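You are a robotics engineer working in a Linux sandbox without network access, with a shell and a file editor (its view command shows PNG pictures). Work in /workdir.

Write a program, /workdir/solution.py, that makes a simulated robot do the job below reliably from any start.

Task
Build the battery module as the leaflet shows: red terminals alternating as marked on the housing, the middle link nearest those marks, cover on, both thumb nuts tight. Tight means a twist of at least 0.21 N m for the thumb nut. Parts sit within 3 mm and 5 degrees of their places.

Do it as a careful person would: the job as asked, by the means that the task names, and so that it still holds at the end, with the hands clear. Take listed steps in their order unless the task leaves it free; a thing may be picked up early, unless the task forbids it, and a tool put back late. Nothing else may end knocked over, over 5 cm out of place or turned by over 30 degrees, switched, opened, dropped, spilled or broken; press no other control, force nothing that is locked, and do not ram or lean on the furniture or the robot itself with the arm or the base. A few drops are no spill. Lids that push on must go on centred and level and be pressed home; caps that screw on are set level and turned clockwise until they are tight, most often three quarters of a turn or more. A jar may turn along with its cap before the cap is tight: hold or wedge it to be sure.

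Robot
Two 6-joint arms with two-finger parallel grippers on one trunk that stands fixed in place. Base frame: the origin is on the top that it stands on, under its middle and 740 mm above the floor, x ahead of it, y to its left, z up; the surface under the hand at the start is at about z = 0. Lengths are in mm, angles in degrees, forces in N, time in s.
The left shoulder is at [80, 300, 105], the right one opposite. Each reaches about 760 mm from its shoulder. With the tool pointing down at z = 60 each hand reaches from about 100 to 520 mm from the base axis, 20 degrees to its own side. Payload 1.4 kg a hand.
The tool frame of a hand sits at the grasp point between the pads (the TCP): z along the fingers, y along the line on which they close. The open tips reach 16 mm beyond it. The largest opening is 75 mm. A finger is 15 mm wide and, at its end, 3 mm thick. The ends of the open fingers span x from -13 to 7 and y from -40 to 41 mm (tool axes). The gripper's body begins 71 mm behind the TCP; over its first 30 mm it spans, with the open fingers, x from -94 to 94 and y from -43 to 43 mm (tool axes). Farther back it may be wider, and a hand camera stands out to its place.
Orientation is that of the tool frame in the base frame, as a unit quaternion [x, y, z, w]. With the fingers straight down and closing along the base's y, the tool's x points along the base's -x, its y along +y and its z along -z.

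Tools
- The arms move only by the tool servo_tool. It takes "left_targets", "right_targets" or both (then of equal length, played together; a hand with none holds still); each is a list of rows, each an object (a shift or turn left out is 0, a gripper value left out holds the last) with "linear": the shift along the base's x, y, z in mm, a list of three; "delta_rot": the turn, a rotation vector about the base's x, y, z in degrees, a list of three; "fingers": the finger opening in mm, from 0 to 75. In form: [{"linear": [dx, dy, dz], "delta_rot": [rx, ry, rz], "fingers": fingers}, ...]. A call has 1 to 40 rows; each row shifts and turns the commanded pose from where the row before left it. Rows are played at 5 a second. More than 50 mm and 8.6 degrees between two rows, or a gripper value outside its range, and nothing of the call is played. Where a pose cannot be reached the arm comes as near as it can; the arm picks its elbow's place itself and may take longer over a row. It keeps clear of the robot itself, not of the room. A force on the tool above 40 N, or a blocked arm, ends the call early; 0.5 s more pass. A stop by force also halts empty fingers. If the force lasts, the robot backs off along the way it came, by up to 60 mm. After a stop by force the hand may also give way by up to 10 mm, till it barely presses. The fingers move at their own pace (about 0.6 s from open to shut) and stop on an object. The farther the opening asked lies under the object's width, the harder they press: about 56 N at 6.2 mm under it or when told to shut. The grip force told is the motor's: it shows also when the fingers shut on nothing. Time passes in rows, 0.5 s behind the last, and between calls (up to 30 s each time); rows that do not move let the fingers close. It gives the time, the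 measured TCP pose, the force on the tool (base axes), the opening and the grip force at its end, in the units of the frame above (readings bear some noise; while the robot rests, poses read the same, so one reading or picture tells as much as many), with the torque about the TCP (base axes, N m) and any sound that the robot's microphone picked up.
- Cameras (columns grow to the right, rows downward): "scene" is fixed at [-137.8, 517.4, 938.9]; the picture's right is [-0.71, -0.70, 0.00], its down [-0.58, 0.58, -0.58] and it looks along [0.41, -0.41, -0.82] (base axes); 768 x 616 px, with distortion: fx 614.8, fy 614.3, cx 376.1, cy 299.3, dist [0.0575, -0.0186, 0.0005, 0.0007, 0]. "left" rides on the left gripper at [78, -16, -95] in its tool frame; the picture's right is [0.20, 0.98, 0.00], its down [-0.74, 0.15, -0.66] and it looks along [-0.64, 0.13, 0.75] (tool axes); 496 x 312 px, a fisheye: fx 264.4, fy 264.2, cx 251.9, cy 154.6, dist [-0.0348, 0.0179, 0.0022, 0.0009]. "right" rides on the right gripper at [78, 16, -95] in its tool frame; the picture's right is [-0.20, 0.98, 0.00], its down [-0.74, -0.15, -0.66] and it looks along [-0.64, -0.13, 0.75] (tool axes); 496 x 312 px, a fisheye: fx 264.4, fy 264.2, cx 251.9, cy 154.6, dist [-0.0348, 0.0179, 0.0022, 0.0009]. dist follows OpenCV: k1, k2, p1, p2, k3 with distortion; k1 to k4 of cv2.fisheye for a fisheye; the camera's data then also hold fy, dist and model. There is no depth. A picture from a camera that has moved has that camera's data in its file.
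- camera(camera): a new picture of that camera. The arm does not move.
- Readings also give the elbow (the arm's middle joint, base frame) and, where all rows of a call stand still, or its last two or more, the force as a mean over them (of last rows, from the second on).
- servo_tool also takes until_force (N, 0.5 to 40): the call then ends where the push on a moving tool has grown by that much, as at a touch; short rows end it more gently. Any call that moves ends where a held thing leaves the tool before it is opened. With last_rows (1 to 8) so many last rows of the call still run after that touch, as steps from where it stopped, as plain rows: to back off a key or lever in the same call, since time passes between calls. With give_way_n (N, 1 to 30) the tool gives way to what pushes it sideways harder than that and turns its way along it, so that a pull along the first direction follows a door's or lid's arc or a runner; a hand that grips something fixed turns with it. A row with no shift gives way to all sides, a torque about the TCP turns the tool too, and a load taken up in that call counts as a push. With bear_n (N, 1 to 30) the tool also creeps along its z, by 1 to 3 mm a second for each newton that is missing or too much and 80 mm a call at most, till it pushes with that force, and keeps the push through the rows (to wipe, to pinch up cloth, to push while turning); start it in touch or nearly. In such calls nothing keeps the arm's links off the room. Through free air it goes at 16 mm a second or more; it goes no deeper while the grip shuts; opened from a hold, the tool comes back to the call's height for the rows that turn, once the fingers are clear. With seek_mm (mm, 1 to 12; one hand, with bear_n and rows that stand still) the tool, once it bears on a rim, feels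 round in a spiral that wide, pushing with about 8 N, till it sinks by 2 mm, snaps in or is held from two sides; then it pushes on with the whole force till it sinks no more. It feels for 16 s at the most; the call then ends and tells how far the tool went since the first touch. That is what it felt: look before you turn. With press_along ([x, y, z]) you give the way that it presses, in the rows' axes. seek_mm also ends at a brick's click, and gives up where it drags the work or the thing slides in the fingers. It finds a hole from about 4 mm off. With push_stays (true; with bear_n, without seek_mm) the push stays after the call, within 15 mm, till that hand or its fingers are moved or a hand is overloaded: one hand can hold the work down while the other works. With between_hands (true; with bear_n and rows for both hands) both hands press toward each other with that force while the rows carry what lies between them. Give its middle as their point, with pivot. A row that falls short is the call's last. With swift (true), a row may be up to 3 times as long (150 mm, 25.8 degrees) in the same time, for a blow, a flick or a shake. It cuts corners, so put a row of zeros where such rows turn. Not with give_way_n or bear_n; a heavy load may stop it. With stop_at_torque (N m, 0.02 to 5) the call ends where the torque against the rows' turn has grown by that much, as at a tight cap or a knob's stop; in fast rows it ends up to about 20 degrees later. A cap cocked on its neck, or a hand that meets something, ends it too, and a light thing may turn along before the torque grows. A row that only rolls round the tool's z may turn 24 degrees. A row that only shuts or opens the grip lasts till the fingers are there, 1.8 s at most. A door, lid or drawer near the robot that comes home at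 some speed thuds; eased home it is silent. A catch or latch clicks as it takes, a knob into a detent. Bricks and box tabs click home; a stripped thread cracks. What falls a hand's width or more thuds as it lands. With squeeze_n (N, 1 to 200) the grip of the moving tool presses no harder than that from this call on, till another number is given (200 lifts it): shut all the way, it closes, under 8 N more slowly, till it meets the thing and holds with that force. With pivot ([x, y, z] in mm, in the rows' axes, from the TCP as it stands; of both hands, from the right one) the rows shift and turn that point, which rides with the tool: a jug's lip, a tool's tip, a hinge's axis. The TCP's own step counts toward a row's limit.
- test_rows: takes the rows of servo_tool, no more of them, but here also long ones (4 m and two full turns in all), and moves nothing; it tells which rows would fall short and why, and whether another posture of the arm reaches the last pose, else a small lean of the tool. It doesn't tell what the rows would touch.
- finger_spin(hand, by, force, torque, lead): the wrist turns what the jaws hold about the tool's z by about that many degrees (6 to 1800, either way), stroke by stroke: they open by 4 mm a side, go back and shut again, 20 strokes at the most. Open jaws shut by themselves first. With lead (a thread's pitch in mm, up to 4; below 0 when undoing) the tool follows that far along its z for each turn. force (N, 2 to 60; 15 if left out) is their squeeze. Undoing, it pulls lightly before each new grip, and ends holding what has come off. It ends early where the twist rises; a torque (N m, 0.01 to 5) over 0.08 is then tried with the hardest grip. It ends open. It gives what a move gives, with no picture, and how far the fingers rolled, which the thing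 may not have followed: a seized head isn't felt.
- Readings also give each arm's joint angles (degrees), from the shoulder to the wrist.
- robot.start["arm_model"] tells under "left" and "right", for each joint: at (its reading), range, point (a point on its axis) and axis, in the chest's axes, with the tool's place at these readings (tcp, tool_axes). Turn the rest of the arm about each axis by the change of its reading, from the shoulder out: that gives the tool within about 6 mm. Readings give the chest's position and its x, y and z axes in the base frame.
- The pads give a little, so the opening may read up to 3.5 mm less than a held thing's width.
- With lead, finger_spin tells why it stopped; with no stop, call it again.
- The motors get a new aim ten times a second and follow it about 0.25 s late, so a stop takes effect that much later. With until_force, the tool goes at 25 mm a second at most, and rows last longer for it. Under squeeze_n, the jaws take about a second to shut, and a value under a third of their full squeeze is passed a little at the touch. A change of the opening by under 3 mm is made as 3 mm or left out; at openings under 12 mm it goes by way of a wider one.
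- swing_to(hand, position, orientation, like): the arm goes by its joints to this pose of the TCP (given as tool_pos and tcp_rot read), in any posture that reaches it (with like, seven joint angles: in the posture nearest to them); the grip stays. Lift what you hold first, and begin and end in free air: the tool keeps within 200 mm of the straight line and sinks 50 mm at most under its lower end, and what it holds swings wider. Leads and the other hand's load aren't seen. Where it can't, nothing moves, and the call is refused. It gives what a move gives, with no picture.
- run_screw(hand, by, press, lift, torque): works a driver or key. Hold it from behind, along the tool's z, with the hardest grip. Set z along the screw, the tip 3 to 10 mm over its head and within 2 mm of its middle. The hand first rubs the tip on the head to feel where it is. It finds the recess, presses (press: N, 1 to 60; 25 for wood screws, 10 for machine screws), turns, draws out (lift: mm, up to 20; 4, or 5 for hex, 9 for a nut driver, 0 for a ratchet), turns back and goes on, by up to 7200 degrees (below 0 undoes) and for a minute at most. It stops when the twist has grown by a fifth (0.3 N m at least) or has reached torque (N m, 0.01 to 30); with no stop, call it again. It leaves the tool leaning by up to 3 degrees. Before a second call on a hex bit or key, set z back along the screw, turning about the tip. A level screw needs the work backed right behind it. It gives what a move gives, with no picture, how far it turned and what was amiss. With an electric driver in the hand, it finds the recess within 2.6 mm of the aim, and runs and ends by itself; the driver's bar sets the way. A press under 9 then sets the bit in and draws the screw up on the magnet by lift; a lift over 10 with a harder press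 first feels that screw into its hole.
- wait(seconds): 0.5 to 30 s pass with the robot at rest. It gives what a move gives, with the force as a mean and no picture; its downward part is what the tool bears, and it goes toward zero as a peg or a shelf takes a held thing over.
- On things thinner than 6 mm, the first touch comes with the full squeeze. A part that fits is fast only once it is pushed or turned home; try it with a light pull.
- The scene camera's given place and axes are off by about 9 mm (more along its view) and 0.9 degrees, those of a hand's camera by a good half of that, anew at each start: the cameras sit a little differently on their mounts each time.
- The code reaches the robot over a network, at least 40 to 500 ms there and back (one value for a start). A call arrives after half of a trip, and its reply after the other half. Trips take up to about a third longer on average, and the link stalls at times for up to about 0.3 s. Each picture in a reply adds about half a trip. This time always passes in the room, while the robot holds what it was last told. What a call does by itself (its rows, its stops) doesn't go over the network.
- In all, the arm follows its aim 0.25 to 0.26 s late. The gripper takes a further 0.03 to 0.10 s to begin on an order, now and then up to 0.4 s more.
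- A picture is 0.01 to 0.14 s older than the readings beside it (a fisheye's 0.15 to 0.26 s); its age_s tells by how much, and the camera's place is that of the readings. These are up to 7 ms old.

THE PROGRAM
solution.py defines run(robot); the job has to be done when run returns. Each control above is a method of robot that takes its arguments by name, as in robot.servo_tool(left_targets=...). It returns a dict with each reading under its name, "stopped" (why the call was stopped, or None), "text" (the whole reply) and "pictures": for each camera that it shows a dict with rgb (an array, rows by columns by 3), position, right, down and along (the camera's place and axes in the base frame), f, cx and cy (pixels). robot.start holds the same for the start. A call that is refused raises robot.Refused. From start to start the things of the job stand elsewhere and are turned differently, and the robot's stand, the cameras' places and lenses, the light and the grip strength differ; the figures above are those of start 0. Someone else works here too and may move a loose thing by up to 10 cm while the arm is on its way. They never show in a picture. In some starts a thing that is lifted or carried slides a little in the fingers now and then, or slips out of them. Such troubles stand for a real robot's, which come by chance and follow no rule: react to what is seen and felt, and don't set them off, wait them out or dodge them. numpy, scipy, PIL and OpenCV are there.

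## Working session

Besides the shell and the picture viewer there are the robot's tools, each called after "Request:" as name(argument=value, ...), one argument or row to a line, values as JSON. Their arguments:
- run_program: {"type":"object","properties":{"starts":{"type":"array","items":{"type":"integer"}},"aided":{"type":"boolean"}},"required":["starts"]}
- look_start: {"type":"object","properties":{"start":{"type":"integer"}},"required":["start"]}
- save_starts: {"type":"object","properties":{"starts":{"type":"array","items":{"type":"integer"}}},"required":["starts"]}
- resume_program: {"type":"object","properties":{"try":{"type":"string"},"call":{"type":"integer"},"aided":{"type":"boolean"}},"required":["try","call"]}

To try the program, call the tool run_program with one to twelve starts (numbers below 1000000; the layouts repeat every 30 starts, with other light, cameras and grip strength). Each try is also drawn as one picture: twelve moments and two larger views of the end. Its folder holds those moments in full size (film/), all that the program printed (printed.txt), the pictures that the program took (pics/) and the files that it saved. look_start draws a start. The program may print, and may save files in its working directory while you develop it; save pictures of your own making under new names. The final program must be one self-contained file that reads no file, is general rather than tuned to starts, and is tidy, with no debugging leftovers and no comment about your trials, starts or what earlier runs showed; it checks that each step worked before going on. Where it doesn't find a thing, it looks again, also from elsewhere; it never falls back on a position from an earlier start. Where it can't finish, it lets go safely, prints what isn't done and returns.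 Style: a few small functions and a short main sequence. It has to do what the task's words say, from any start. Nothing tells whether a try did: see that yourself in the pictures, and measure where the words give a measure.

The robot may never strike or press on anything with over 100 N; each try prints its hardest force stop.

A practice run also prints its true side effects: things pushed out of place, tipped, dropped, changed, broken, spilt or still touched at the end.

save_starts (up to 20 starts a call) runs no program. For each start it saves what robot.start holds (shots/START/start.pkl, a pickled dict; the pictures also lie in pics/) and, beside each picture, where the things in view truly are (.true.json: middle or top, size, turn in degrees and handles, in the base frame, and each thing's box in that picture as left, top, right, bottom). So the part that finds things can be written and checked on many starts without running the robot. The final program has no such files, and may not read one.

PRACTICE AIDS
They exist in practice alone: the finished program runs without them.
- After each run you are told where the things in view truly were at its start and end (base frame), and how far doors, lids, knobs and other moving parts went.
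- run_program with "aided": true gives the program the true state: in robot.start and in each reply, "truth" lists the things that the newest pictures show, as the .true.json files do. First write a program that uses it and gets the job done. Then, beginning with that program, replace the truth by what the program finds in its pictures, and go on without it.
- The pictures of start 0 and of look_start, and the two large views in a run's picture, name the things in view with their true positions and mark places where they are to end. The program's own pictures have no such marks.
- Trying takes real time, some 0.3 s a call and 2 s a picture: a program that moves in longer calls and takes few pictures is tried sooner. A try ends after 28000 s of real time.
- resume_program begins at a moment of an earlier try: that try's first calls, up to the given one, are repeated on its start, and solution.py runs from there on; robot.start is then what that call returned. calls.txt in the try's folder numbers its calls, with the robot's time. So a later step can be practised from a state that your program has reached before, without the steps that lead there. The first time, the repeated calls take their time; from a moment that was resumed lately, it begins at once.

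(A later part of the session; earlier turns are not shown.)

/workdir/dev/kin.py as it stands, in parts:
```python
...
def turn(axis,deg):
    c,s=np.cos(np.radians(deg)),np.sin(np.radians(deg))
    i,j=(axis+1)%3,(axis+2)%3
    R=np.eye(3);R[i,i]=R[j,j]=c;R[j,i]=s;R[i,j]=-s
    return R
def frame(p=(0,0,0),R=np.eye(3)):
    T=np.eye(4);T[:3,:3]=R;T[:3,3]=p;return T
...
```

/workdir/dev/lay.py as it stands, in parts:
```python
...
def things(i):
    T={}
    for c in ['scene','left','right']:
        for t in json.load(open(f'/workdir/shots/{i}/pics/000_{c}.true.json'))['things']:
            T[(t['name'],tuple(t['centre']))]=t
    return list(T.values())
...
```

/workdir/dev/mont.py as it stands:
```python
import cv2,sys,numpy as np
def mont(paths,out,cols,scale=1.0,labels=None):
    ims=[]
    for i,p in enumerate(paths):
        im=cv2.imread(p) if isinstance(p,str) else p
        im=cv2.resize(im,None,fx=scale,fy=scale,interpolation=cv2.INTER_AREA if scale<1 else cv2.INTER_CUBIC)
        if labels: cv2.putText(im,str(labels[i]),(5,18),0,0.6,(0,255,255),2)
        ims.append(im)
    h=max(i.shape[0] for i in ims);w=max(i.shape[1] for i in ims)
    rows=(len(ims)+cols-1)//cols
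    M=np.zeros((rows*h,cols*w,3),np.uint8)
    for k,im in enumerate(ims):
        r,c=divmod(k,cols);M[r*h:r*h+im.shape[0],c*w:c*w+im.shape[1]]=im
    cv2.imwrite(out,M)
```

Request:
run_program(
  starts=[3],
  aided=true,
)

```text
start 3: the program ran to its end; ended at 183 s after 126 calls; force stops 0; side effects: none; picture: runs/005_start3/film.png
truly, at the start (base frame, mm): small cell middle [432.0, 171.0, 54.0], turned 120.0 degrees; small cell middle [356.0, 209.0, 54.0], turned 167.0 degrees; small cell middle [532.0, 294.0, 54.0], turned 77.0 degrees; small cell middle [460.0, 370.0, 54.0], turned 90.0 degrees; cell separator middle [426.0, -239.0, 55.0], turned -59.0 degrees; cell link middle [117.0, -77.0, 9.0], turned -7.0 degrees; cell separator middle [448.0, -274.0, 55.0], turned -58.0 degrees; cell link middle [310.0, -264.0, 9.0], turned -66.0 degrees; cell separator middle [470.0, -310.0, 55.0], turned -58.0 degrees; cell link middle [253.0, -368.0, 9.0], turned -176.0 degrees; module cover middle [230.0, 49.0, 13.0], turned 94.0 degrees; thumb nut middle [226.0, 382.0, 8.0], turned 89.0 degrees; thumb nut middle [228.0, -199.0, 8.0], turned -173.0 degrees; slotted holder middle [448.0, -274.0, 17.0], turned -58.0 degrees; module housing middle [373.0, 0.0, 77.0], turned -90.0 degrees; leaflet middle [637.0, -40.0, 133.0], turned -89.0 degrees
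truly, at the end (base frame, mm): small cell middle [432.0, 171.0, 54.0], turned 120.0 degrees; small cell middle [355.0, 261.0, 13.0], turned 157.0 degrees; small cell middle [532.0, 294.0, 54.0], turned 77.0 degrees; small cell middle [460.0, 370.0, 54.0], turned 90.0 degrees; cell separator middle [426.0, -239.0, 55.0], turned -59.0 degrees; cell link middle [117.0, -77.0, 9.0], turned -7.0 degrees; cell separator middle [448.0, -274.0, 55.0], turned -58.0 degrees; cell link middle [310.0, -264.0, 9.0], turned -66.0 degrees; cell separator middle [470.0, -310.0, 55.0], turned -58.0 degrees; cell link middle [253.0, -368.0, 9.0], turned -176.0 degrees; module cover middle [230.0, 49.0, 13.0], turned 94.0 degrees; thumb nut middle [226.0, 382.0, 8.0], turned 89.0 degrees; thumb nut middle [228.0, -199.0, 8.0], turned -173.0 degrees; slotted holder middle [448.0, -274.0, 17.0], turned -58.0 degrees; module housing middle [373.0, 0.0, 77.0], turned -90.0 degrees
 the arm can'] 115.0
left [250.  90. 220.] err [ 16.7  93.3 -82. ] dq [  1.1  18.4  -3.3  17.4 -29.8  -5.2] F [2.3, -0.8, 0.3] None [] 117.5
right [ 250. -110.  200.] err [0.1 4.2 2.2] dq [-0.2 -0.3 -0.1 -0.9 -1.4 -0.5] F [2.0, 1.0, 3.0] None [] 120.6
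right [ 250. -110.  200.] err [-2.6 -0.4 -1.1] dq [ 1.   0.6 -0.8  1.1  1.5  1.4] F [2.2, 2.7, 3.3] None [] 126.5
right [ 250. -130.  200.] err [-2.2 -0.4 -3.2] dq [-0.1 -0.2  0.9 -0.2 -0.7 -0.3] F [-2.7, -2.9, -5.1] None [] 131.3
left [300. 300. 220.] err [ 14.8  -7.2 -86.6] dq [ -3.6  35.  -12.6  17.6   3.   23.9] F [-6.6, 0.1, -3.1] None ['left hand out of reach, approached as far as the arm can'] 135.6
right [370.  -0. 200.] err [-6.3 -5.  -2.6] dq [-0.3 -1.   1.5  0.7 -1.4 -0. ] F [-3.1, -6.2, -5.1] None [] 138.3
right [330.   0. 200.] err [ 0.2 -2.4 -0.8] dq [-0.3 -0.5  1.  -0.5 -0.1 -0.1] F [-4.0, -6.4, -5.1] None [] 140.5
right [300. -60. 190.] err [-3.1  2.1 -4.1] dq [ 0.6  1.3 -0.8  1.1  0.5  1.8] F [3.9, 5.5, 5.0] None [] 143.6
right [ 360. -100.  190.] err [-3.8 -0.1 -0.8] dq [ 0.9 -0.8  1.1 -0.6  1.4  2. ] F [-6.7, -2.9, -5.0] None [] 146.5
right [ 380. -170.  190.] err [ 4.6  0.7 -5.1] dq [ 0.6  1.2 -0.4 -0.8  1.7  2. ] F [6.9, 2.4, 3.2] None [] 149.0
right [ 260. -100.  190.] err [-0.6  1.2 -2.6] dq [-0.1  1.6 -1.1  1.3 -1.  -0.7] F [4.2, 3.0, 4.0] None [] 152.5
right [ 400. -274.  160.] err [-9.  -1.3 -1.1] dq [ 0.2 -0.3  0.5  1.4  0.9  1.4] F [-6.0, -0.1, -3.6] None [] 155.8
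right [ 448. -274.  140.] err [-7.4  1.1  0.2] dq [ 0.5 -0.2  0.1  1.5  0.8  1.1] F [-7.2, 0.5, -2.6] None [] 158.1
right [ 420. -300.  140.] err [ 3.   3.7 -6.1] dq [ 0.2  1.3 -0.2 -0.4 -1.  -0.5] F [6.1, 0.1, 1.9] None [] 161.2
right [ 430. -250.  140.] err [-3.2  0.2  0.6] dq [-0.5 -1.3  1.7 -1.1 -1.4 -0.8] F [-8.0, -2.8, -3.6] None [] 164.0
right [ 253. -368.  140.] err [ 1.   0.4 -0.8] dq [ 0.4  0.8 -0.4  0.2  0.6  1.7] F [4.9, 0.3, 2.8] None [] 167.5
right [ 253. -368.   60.] err [-2.   1.   2.9] dq [ 0.2  0.  -0.6  1.2  0.4  0.9] F [0.9, 1.3, 2.4] None [] 169.3
right [ 253. -368.   40.] err [-0.8 -0.7  2.8] dq [-0.3  0.1 -0.7  1.   0.2  1. ] F [0.9, -0.7, 3.5] None [] 171.3
right [ 253. -368.   40.] err [-2.1 -0.3 -1.7] dq [-0.4  0.7 -0.2  0.2 -0.1 -1. ] F [4.7, -1.5, 0.6] None [] 175.6
right [ 253. -368.   40.] err [-2.1  2.5 -0.3] dq [-0.8  0.4 -0.4  1.  -1.3  1.1] F [2.6, -2.0, 2.1] None [] 178.6
right [ 253. -368.  140.] err [-3.3 -0.8 -3. ] dq [-0.5 -0.1  0.9 -0.2  0.4  1.5] F [-5.1, -0.1, -2.6] None [] 182.0
```

```bash
cd /workdir/runs/005_start3; cut -c1-200 printed.txt | head -54
```

```text
left [400. 300. 230.] err [-1.5 -3.6 -0.6] dq [-0.3  0.6 -0.8  1.3  0.6 -0.3] F [4.0, -1.4, 3.4] None [] 1.9
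right [ 400. -300.  230.] err [-2.1  2.7  0.9] dq [ 0.2  0.3 -0.7  1.2 -0.4  0.6] F [2.1, 2.4, 4.1] None [] 4.1
left [400. 300. 230.] err [-0.8 -3.2 -0.3] dq [-0.2  0.6 -0.7  1.   0.6 -0.3] F [3.6, -0.6, 2.9] None [] 5.5
left [400. 300. 230.] err [-0.8 -3.1 -0.3] dq [-0.2  0.6 -0.7  1.   0.5 -0.3] F [3.8, -1.9, 3.8] None [] 6.8
left [400. 300. 230.] err [-0.9 -3.  -0.4] dq [-0.2  0.6 -0.7  1.   0.5 -0.3] F [3.7, -1.3, 3.8] None [] 8.2
left [397.9 301.9 223.4] err [ 0.8 -2.   4.2] dq [-0.3  0.1 -0.9  0.5  0.1 -0.4] F [1.0, -1.2, 2.1] None [] 9.6
left [395.6 303.7 216.9] err [ 1.  -2.4  5.9] dq [-0.5 -0.4 -0.6 -0.  -0.3 -0.7] F [1.1, -1.4, 2.6] None [] 11.0
left [393.2 305.5 210.6] err [ 2.1 -1.   8.9] dq [-0.4 -0.9 -0.5 -0.5 -0.6 -0.5] F [-1.1, -1.4, 0.8] None [] 12.3
left [390.6 307.3 204.4] err [ 3.5 -0.9  9.2] dq [-0.4 -0.7 -0.7 -0.6 -0.5 -0.4] F [-0.3, -2.7, 3.0] None [] 13.8
left [388.  309.  198.3] err [ 3.2 -1.3  8.2] dq [-0.4 -0.8 -0.5 -0.7 -0.4 -0.4] F [-0.1, -1.9, 2.3] None [] 15.1
left [385.2 310.6 192.3] err [ 3.9 -1.2  9.6] dq [-0.4 -0.7 -0.9 -0.5 -0.4 -0.4] F [-0.1, -1.3, 2.2] None [] 16.5
left [388.  309.  198.3] err [ 1.1 -0.1  3.8] dq [-0.  -0.2 -0.4 -0.   0.1 -0. ] F [0.6, -0.4, 2.5] None [] 17.9
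left [390.6 307.3 204.4] err [-1.4  0.  -2.1] dq [ 0.2  0.3 -0.   0.5  0.5  0.2] F [-1.1, 0.2, -2.1] None [] 19.3
left [393.2 305.5 210.6] err [-1.9  1.3 -7.3] dq [0.3 0.8 0.5 0.5 0.2 0.3] F [1.6, 1.8, -0.7] None [] 20.8
left [395.6 303.7 216.9] err [ -2.4   1.5 -11.3] dq [0.4 1.2 0.7 0.7 0.5 0.3] F [2.6, 2.1, -1.3] None [] 22.2
left [397.9 301.9 223.4] err [ -3.2   1.6 -13.2] dq [0.5 1.4 0.8 1.  0.5 0.5] F [1.3, 1.1, -2.2] None [] 23.6
left [400. 300. 230.] err [ -3.4   0.8 -12.2] dq [0.2 1.2 0.7 1.1 0.2 0.3] F [1.0, 1.5, -2.9] None [] 25.0
left [402.  298.1 236.7] err [ -3.7   1.6 -13.2] dq [0.5 1.  1.1 0.9 0.6 0.4] F [-0.7, 2.6, -3.8] None [] 26.5
left [403.8 296.1 243.5] err [ -2.3   1.9 -11. ] dq [0.5 1.1 0.6 1.  0.5 0.5] F [1.8, 2.3, -0.9] None [] 27.8
left [402.  298.1 236.7] err [ 0.3  0.3 -3.5] dq [ 0.   0.5  0.1  0.1 -0.1  0. ] F [0.2, 0.5, -0.3] None [] 29.3
left [400. 300. 230.] err [ 2.1 -0.1  2.8] dq [-0.2 -0.  -0.3 -0.4 -0.5 -0.4] F [0.9, -0.6, 1.2] None [] 30.7
left [370.   0. 200.] err [-3.2  0.2  1.7] dq [ 0.  -0.9  0.9 -0.4  0.8  0.6] F [-4.7, 7.6, -6.2] None [] 33.8
left [330.  -0. 200.] err [2.9 3.6 1.2] dq [ 0.3 -0.4  0.5 -0.4 -0.7  0.7] F [-3.5, 6.6, -6.2] None [] 36.1
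left [300.   0. 190.] err [ 4.9  1.1 -4.3] dq [ 0.4  1.7 -1.4  1.2 -0.8 -1. ] F [5.7, -7.2, 4.4] None [] 38.6
left [300.  60. 190.] err [ 0.4 -1.4 -2.8] dq [-0.3  1.3 -1.   0.8 -0.7 -1. ] F [4.9, -4.8, 4.0] None [] 41.3
left [340.  60. 200.] err [-4.9  3.4  0.4] dq [-0.4 -0.6  0.6  0.7 -0.9 -1. ] F [-7.3, 2.7, -5.9] None [] 43.8
left [360. 100. 190.] err [-1.5  0.7  1.1] dq [-0.3 -1.   1.  -0.9 -0.8 -1.1] F [-6.2, 1.7, -3.1] None [] 46.3
left [380. 170. 190.] err [ 5.3  0.4 -2. ] dq [-0.1  0.7 -0.4 -0.8 -1.  -1.2] F [4.2, -0.9, 2.0] None [] 48.8
left [330. 160. 190.] err [ 1.3 -0.2 -1.4] dq [ 0.3  0.8 -0.6  0.6  0.6  0.8] F [6.1, -1.3, 4.0] None [] 51.6
left [260. 100. 190.] err [ 4.4 -4.1 -1.6] dq [ 0.4  1.1 -0.7 -0.5  0.9  1.2] F [5.2, -3.8, 3.1] None [] 54.1
left [260.   0. 190.] err [-0.9  1.8  0.2] dq [ 0.4 -1.   1.1 -0.9  1.   1.1] F [-1.0, 6.3, -3.1] None [] 57.0
unreachable left [280, -60, 200] 15 40
left [380.  20. 195.] err [-4.8  4.6  2.1] dq [-0.1 -1.1  0.9  0.5 -0.7 -1.2] F [-7.4, 5.9, -5.6] None [] 60.1
left [356. 215. 160.] err [ 5.6 -2.5 -4.3] dq [-0.1  1.4 -0.8 -0.5  0.4  0.7] F [7.7, -2.0, 2.0] None [] 63.3
left [340. 215. 140.] err [ 1.   2.6 -2.9] dq [ 0.5  1.2 -0.6  0.6 -0.4 -1. ] F [5.0, -1.0, 1.1] None [] 66.0
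left [300. 300. 140.] err [ 1.5 -0.2  0.8] dq [-0.3  1.  -1.   0.6 -0.6 -1.1] F [5.0, -1.2, 3.2] None [] 68.7
left [400. 300. 140.] err [-5.9 -4.   1. ] dq [-0.5 -1.1  1.2  0.1  0.7  1. ] F [-6.8, -0.1, -3.1] None [] 73.0
left [440. 370. 135.] err [-0.8 -1.3  3.1] dq [-0.4 -1.   0.7 -0.5 -0.8 -1.3] F [-9.0, -1.9, -4.1] None [] 75.7
left [400. 370. 150.] err [-2.1 -1.9  2.5] dq [-0.5  0.  -0.7  1.2 -0.7 -0.5] F [2.7, -0.4, 3.3] None [] 77.9
left [226. 382. 150.] err [ 5.9 -1.2  0.3] dq [-0.3  0.6 -0.6 -0.6  0.6 -0.6] F [4.0, -0.8, 1.9] None [] 81.0
left [226. 382.  60.] err [ 1.3 -1.8  3.5] dq [-0.1 -0.6 -0.4  0.5  0.5 -0.3] F [0.9, -1.3, 3.3] None [] 82.8
left [226. 382.  35.] err [ 1.2 -1.8  3.7] dq [-0.1 -0.7 -0.5  0.6  0.5 -0.3] F [0.0, -1.7, 2.3] None [] 84.9
left [210. 382.  35.] err [ 8.6 -3.   3. ] dq [ -5.1  20.3 -13.    9.4   0.9  15.1] F [5.4, 1.5, 1.7] None ['left hand out of reach, approached as far as the arm can'] 87.0
left [226. 382. 150.] err [  6.9  -2.  -13.4] dq [-5.  10.1 -3.1  4.4 -2.4  8.4] F [-4.5, -0.2, -2.8] None ['left hand out of reach, approached as far as the arm can'] 89.6
left [230. 120. 150.] err [ 28.1 214.  -12.7] dq [47.1 -0.3  6.5  6.1 -1.8 39. ] F [-5.3, 1.0, -3.0] None ['left hand out of reach, approached as far as the arm can'] 91.2
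left [230. 100. 110.] err [ 28.9 215.5  -7.9] dq [46.  -2.4  7.9  7.  -1.  37.8] F [0.2, 2.2, 2.1] None [] 92.7
left [230.  49. 110.] err [ 29.3 212.1 -12.9] dq [ 33.8 -14.8  23.4   2.8  -6.3  23.7] F [4.9, -1.3, 1.3] None [] 96.2
left [230.  49.  60.] err [ 47.9 208.9   5.9] dq [ 33.5 -17.   20.6   0.9  -8.5  23.7] F [-0.4, 1.4, 11.8] None [] 98.6
left [230. 130.  50.] err [ 31.9 209.7 -10.7] dq [43.  -5.6 11.4  1.6 -9.3 33.5] F [2.7, -2.7, 1.5] None [] 101.1
left [230. -20.  50.] err [ 35.3 238.9  -5.4] dq [ 30.3 -22.2  34.9  -1.5  -6.1  23.7] F [1.0, -4.9, 1.4] stopped in row 6 (left hand): the arm was blocked; the commanded pose is now the measured one 
left [230.  49.  90.] err [ 36.9 242.4 -13.7] dq [51.4 -4.4 12.2  4.7  4.2 47.3] F [0.6, -1.2, -2.9] None [] 108.3
left [230.  49.  60.] err [ 38.2 242.4  -2.8] dq [51.6 -5.6 10.6  5.9  4.3 47. ] F [-0.3, -0.6, 2.4] None [] 110.3
left [230.  49. 150.] err [ 37.6 240.9 -16.8] dq [46.5 -9.6 18.9  3.6  0.  39.3] F [0.2, 1.2, -2.0] None [] 113.1
left [250. 200. 220.] err [ 17.4  90.2 -86.4] dq [18.3 31.9 -4.7 14.8 -7.8  3.4] F [0.4, 1.9, -3.1] None ['left hand out of reach, approached as far as the arm can'] 115.0
```

```bash
cd /workdir/dev; python3 -c "
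import pickle,cv2,numpy as np
from mont import *
L=pickle.load(open('../runs/005_start3/log.pkl','rb'))
for tag,h,c,r in L:
  for k in r:
    if 'reach' in k: print(r['clock'],r[k],r['left_joint angles'])
def ims(t): return [list(r['pictures'].values())[0]['rgb'][::-1,::-1,::-1].copy() for tag,h,c,r in L if tag==t]
a=ims('housing');mont(a[:15],'a.png',3,1.25,list(range(15)))
a=ims('cell')[:4]+ims('nut')[:3]+ims('sep')+ims('link')[:4];mont(a,'b.png',3,1.25,list(range(15)))
"
```

```text
87.0 row 3 (row 3: the arm would meet the robot's body; short by 3.0 mm and 8.0 degrees) [-23.3, -16.7, 0.0, 137.9, 50.5, 89.8, -13.6]
89.6 row 5 (row 5: joint 4 at its end (1 is at the shoulder); short by 14.0 mm and 5.0 degrees) [-16.3, 0.2, 0.0, 104.8, 86.4, 92.4, -29.7]
91.2 row 3 (row 3: joint 4 at its end (1 is at the shoulder); short by 30.0 mm and 3.0 degrees) [-3.0, 3.8, 0.0, 101.2, 87.3, 91.8, -24.9]
115.0 row 1 (row 1: joint 4 at its end (1 is at the shoulder); short by 34.0 mm and 5.0 degrees) [6.3, 6.5, 0.0, 99.3, 87.1, 90.1, -16.9]
135.6 row 7 (row 7: joint 4 at its end (1 is at the shoulder); short by 8.0 mm and 3.0 degrees) [3.6, 14.1, 0.0, 89.1, 86.8, 87.0, -23.9]
```

View /workdir/dev/a.png

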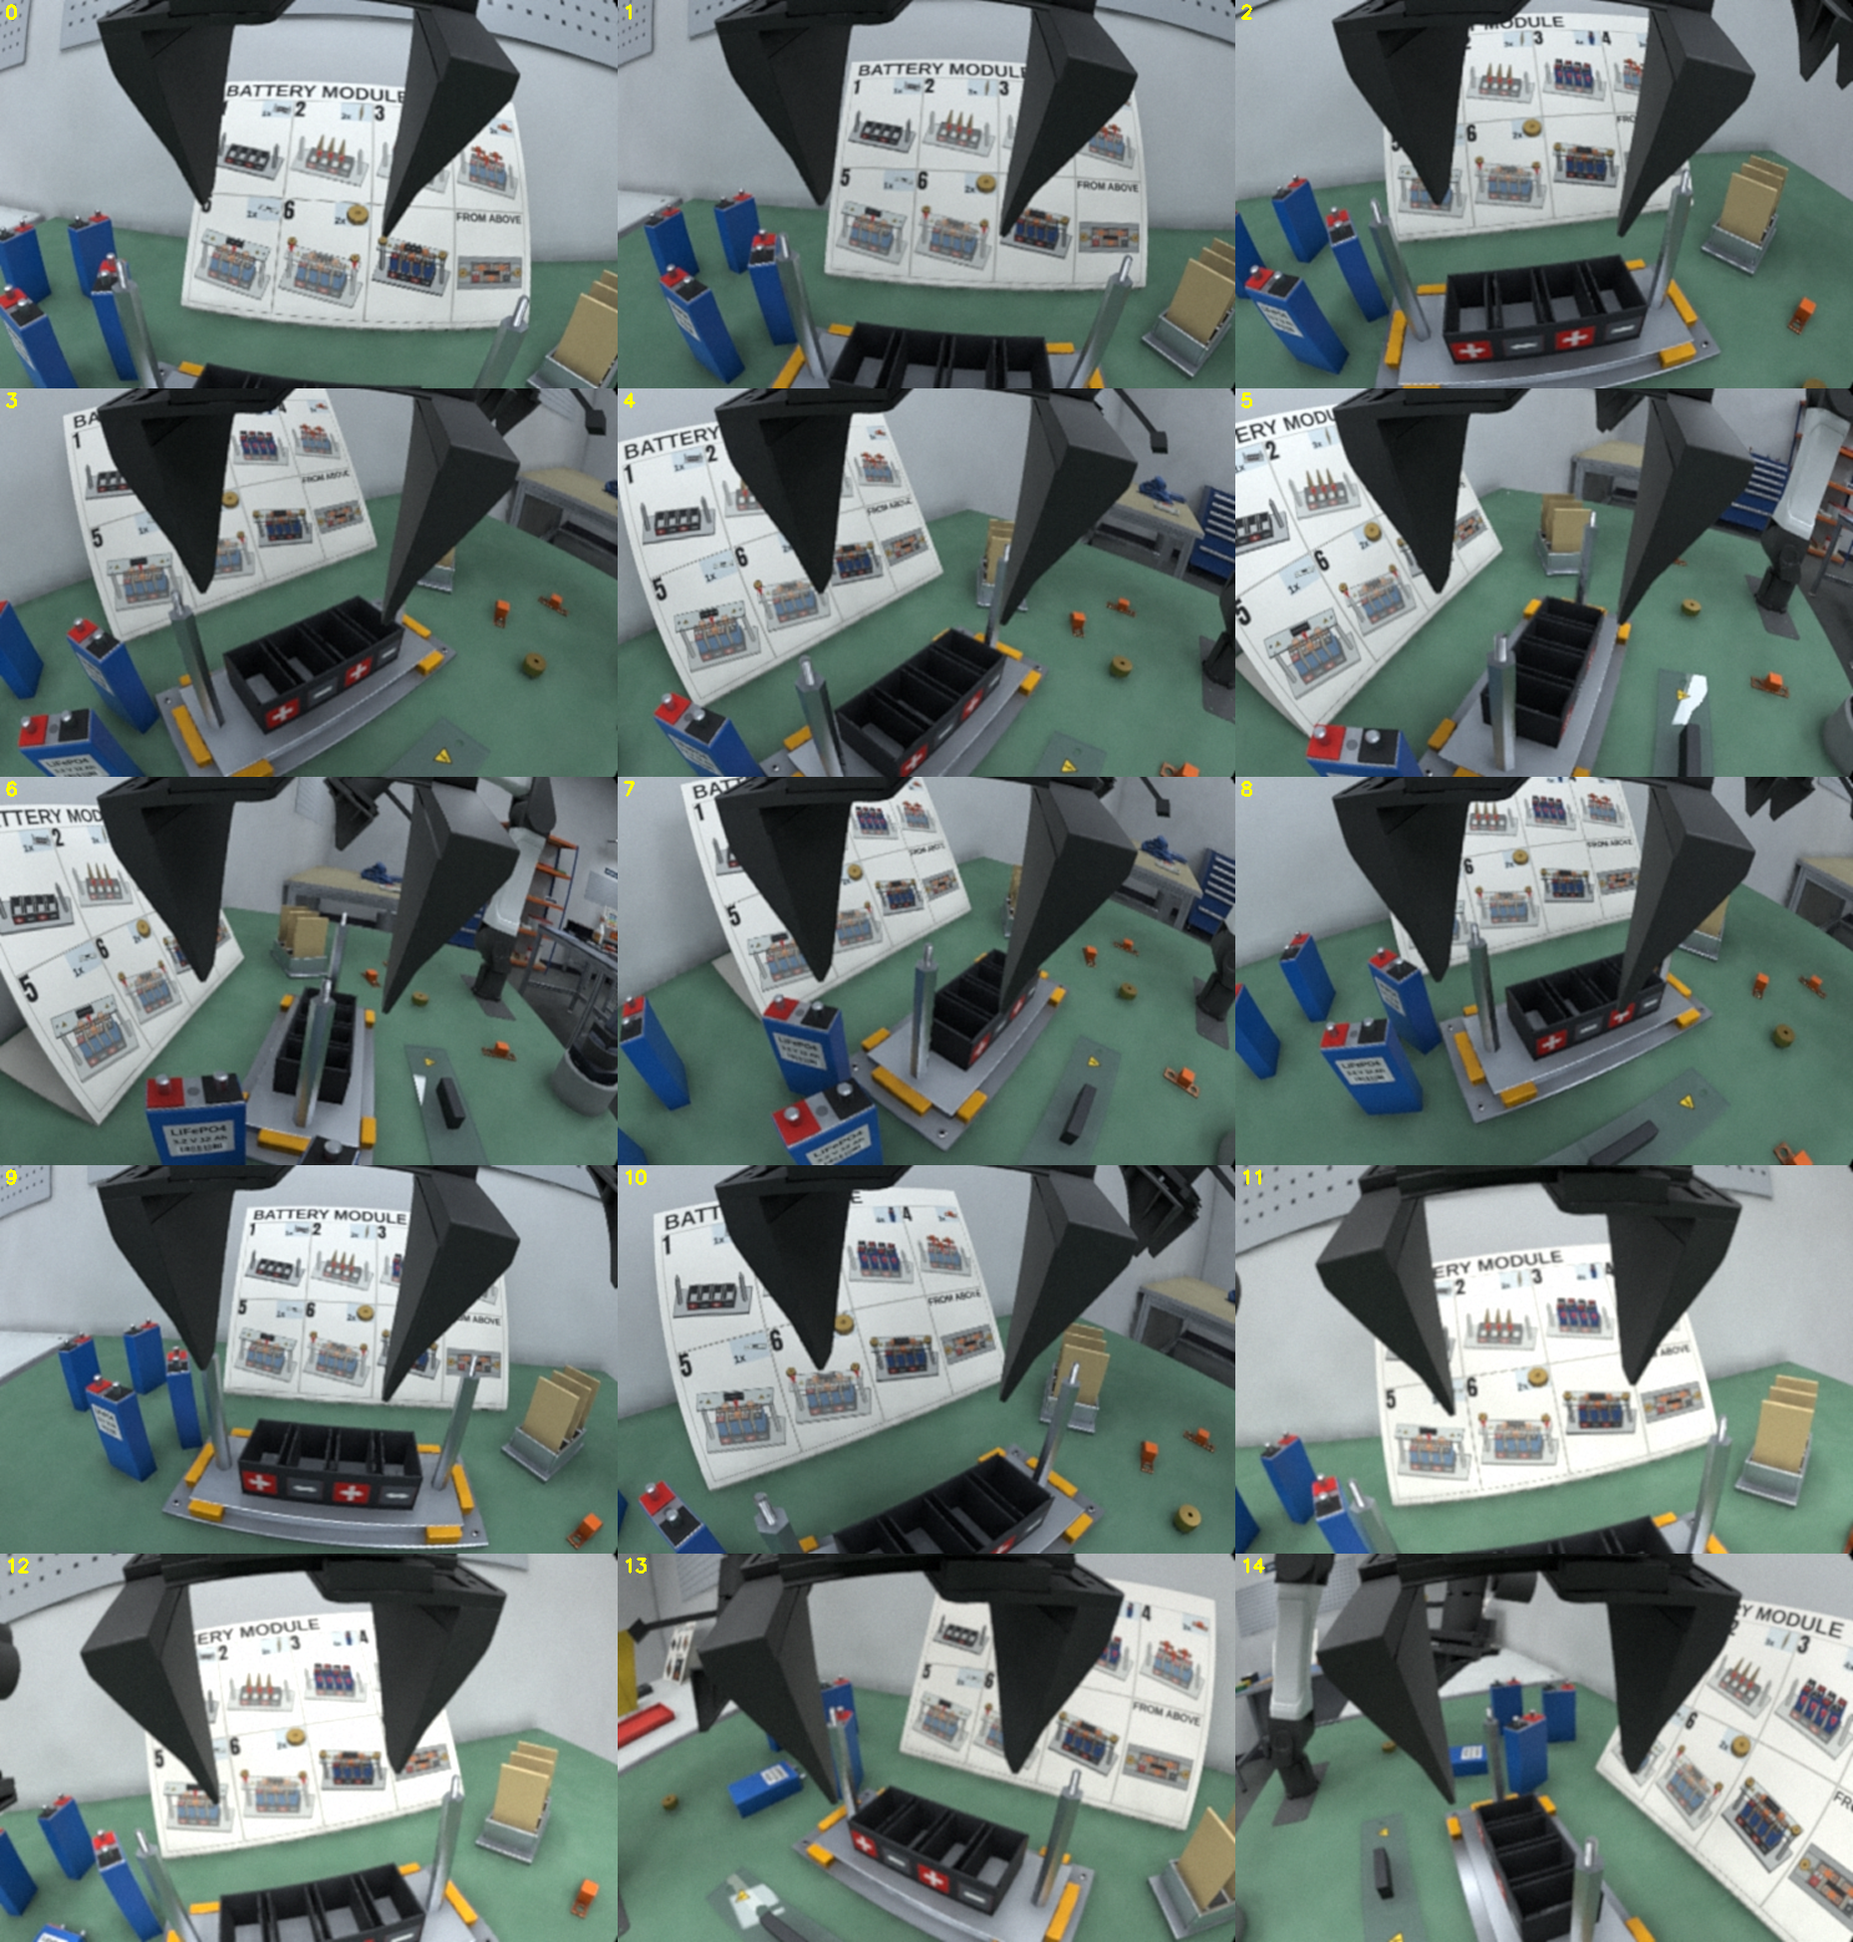

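View /workdir/dev/b.png

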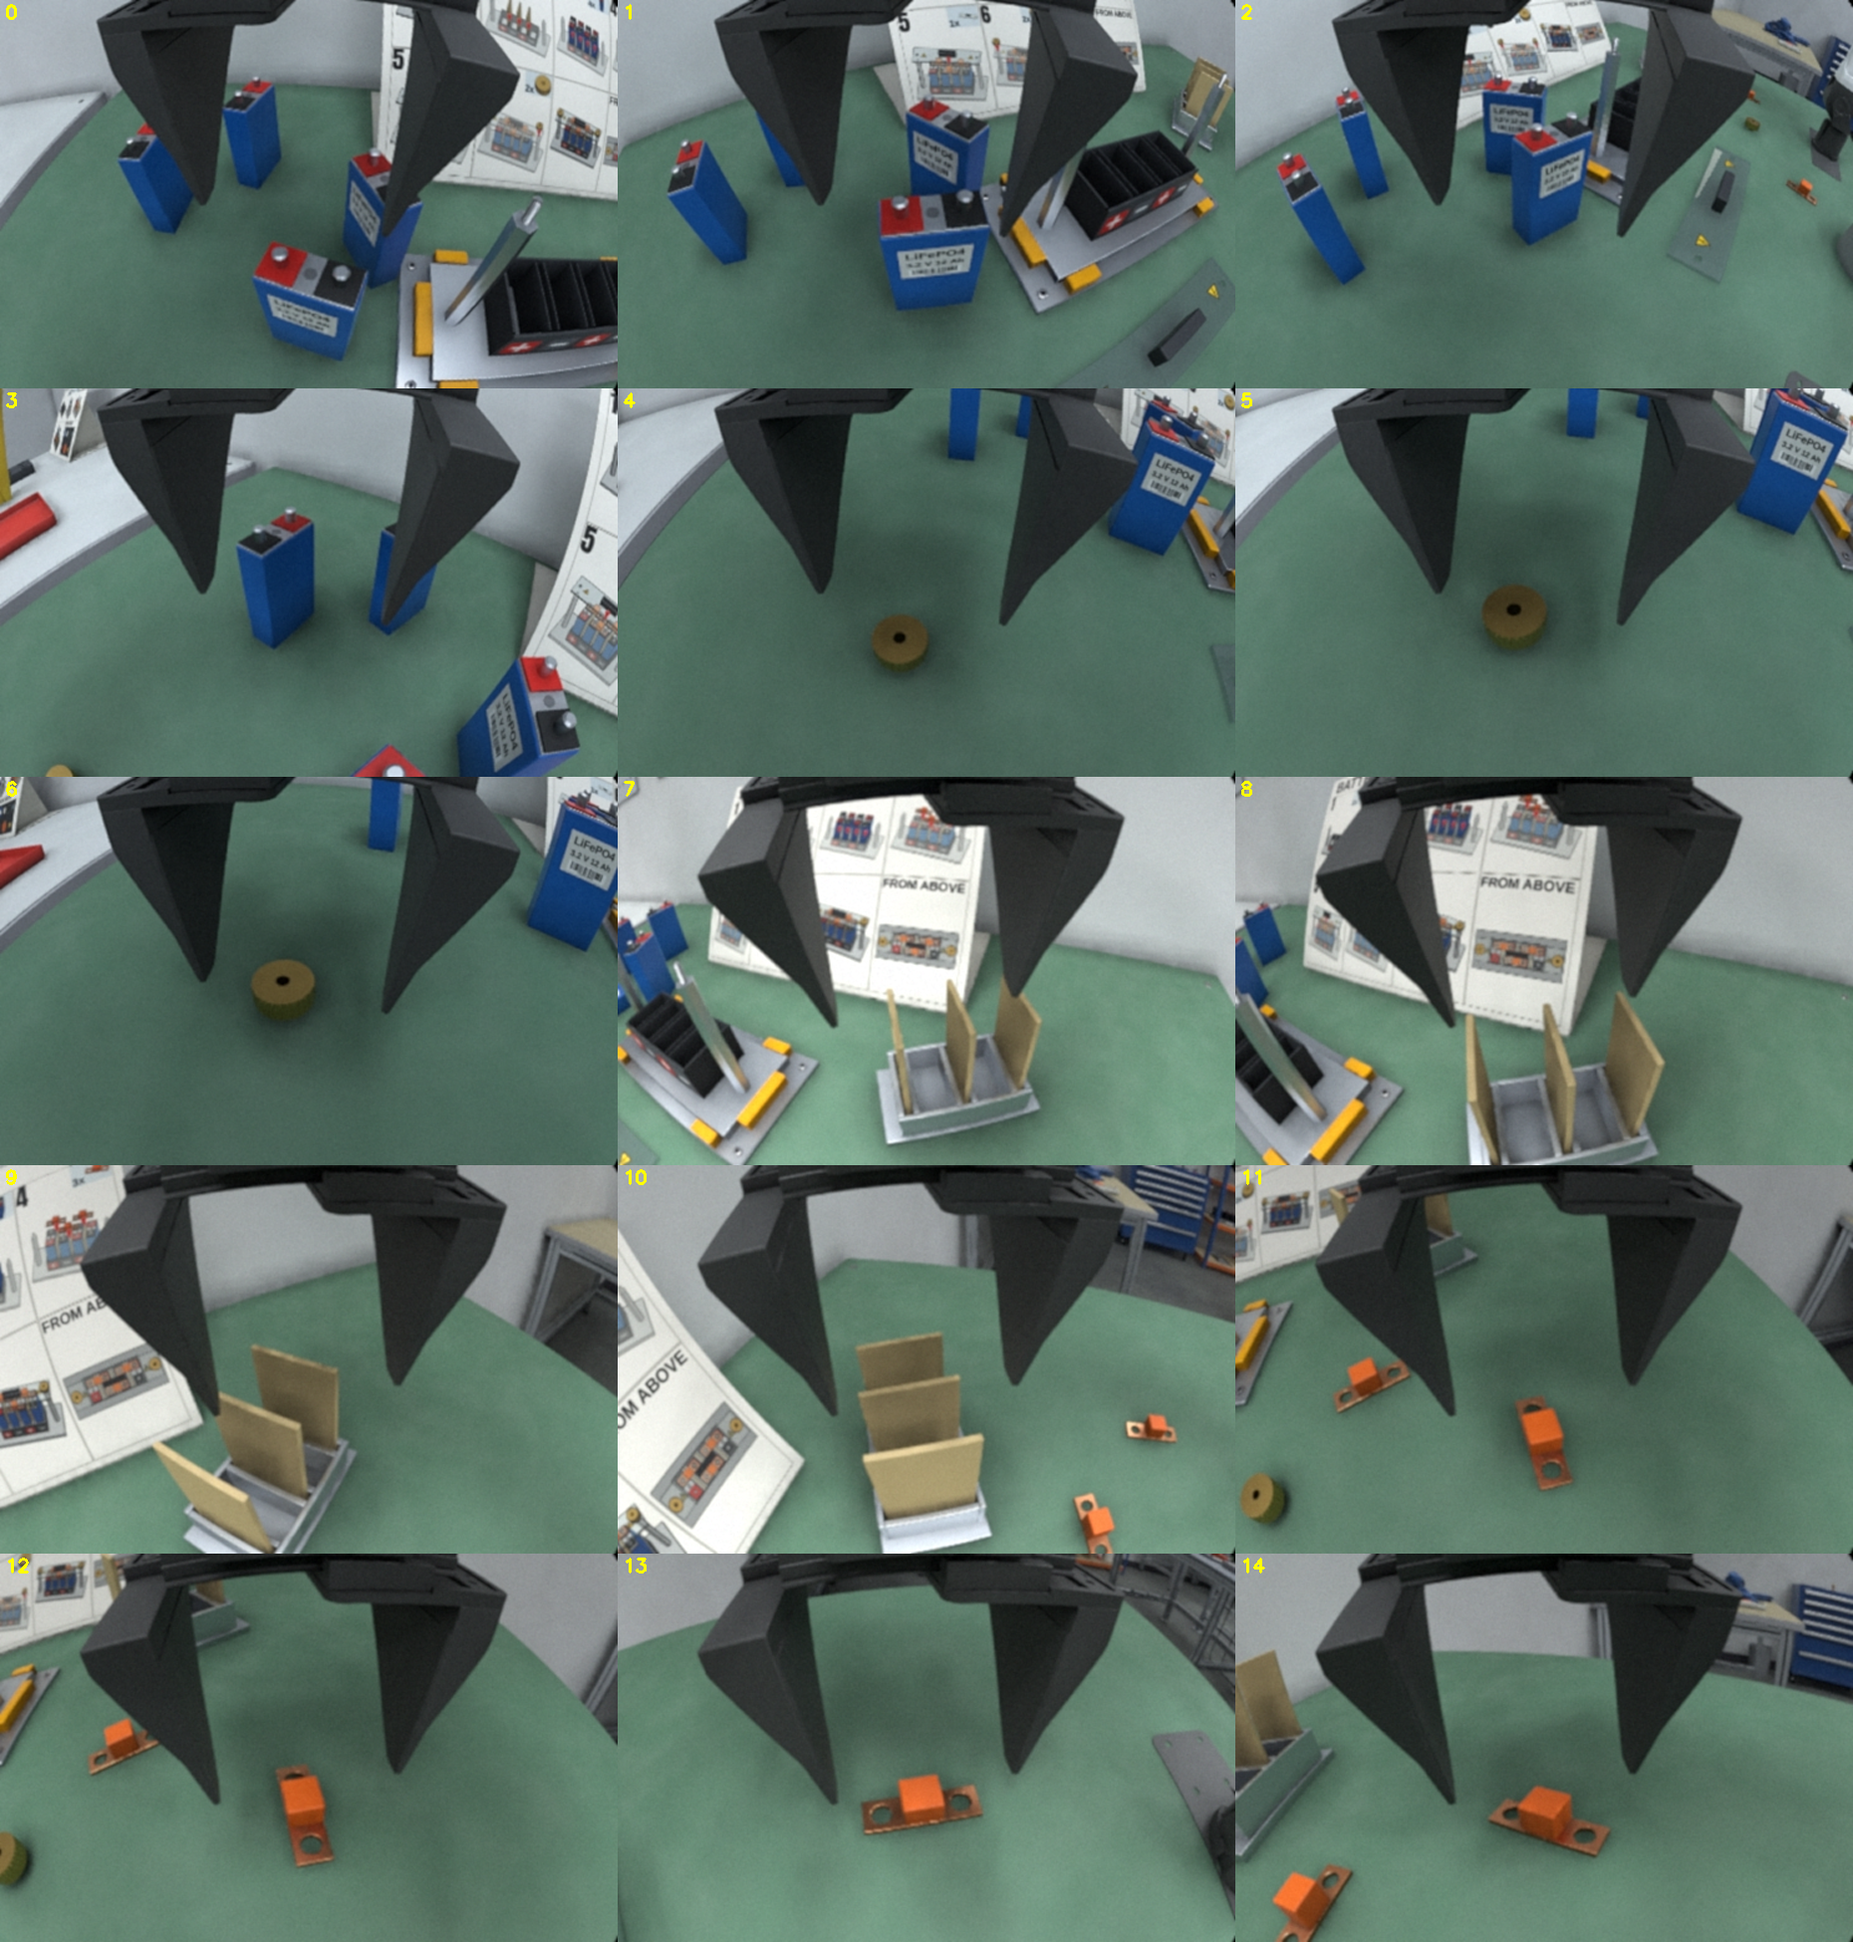

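```bash
cd /workdir/dev; cat > cam.py <<'E'
import numpy as np,cv2
from kin import *
class View:
    def __init__(s,p):
        s.rgb=p['rgb'];s.fish=p['model']=='fisheye';s.k=np.array(p['dist'],float)
        s.f=np.array([p['f'],p['fy']]);s.c=np.array([p['cx'],p['cy']])
        s.T=frame(p['position'],Rot.from_matrix(np.column_stack([p['right'],p['down'],p['along']])).as_matrix())
    def px(s,P):
        x,y,z=P[...,0],P[...,1],P[...,2];k=s.k
        if s.fish:
            r=np.hypot(x,y)+1e-9;t=np.arctan2(r,z);t2=t*t
            g=t*(1+t2*(k[0]+t2*(k[1]+t2*(k[2]+t2*k[3]))))/r
            return np.stack([x*g,y*g],-1)*s.f+s.c
        z=np.maximum(z,1e-3);x=x/z;y=y/z;r2=np.minimum(x*x+y*y,3);g=1+r2*(k[0]+r2*(k[1]+r2*k[4]))
        return np.stack([x*g+2*k[2]*x*y+k[3]*(r2+2*x*x),y*g+k[2]*(r2+2*y*y)+2*k[3]*x*y],-1)*s.f+s.c
    def ray(s,uv):
        uv=np.asarray(uv,float).reshape(-1,1,2);K=np.array([[s.f[0],0,s.c[0]],[0,s.f[1],s.c[1]],[0,0,1]])
        n=(cv2.fisheye.undistortPoints if s.fish else cv2.undistortPoints)(uv,K,s.k)[:,0]
        d=np.c_[n,np.ones(len(n))];return d/np.linalg.norm(d,axis=1)[:,None]
def app(T,P): return np.asarray(P,float)@T[:3,:3].T+T[:3,3]
inv=np.linalg.inv
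def rect(v,T,xr,yr,k,z=0,grid=10,Tc=None):
    X,Y=np.meshgrid(np.arange(xr[0],xr[1],1/k),np.arange(yr[1],yr[0],-1/k))
    uv=v.px(app(inv(v.T if Tc is None else Tc)@T,np.stack([X,Y,X*0+z],-1))).astype(np.float32)
    im=cv2.remap(np.ascontiguousarray(v.rgb[...,::-1]),uv[...,0],uv[...,1],cv2.INTER_CUBIC)
    for x in range(int(np.ceil(xr[0]/grid))*grid,xr[1],grid):
        for y in range(int(np.ceil(yr[0]/grid))*grid,yr[1],grid):
            cv2.circle(im,(int((x-xr[0])*k),int((yr[1]-y)*k)),3 if x%50==0 and y%50==0 else 1,(255,0,255),-1)
    return im
E
python3 -c "
from cam import *;from mont import *;from lay import things
import pickle
ims=[]
for i,z in ((15,10),(30,10),(15,50),(30,50)):
  v=View(pickle.load(open(f'../shots/{i}/start.pkl','rb'))['pictures']['scene'])
  t=[t for t in things(i) if t['name']=='module housing'][0]
  ims.append(rect(v,frame(t['centre'][:2]+[0],turn(2,t['yaw'])),(-160,160),(-90,90),3,z))
mont(ims,'a.png',2)
"
```

```text
(no output)
```

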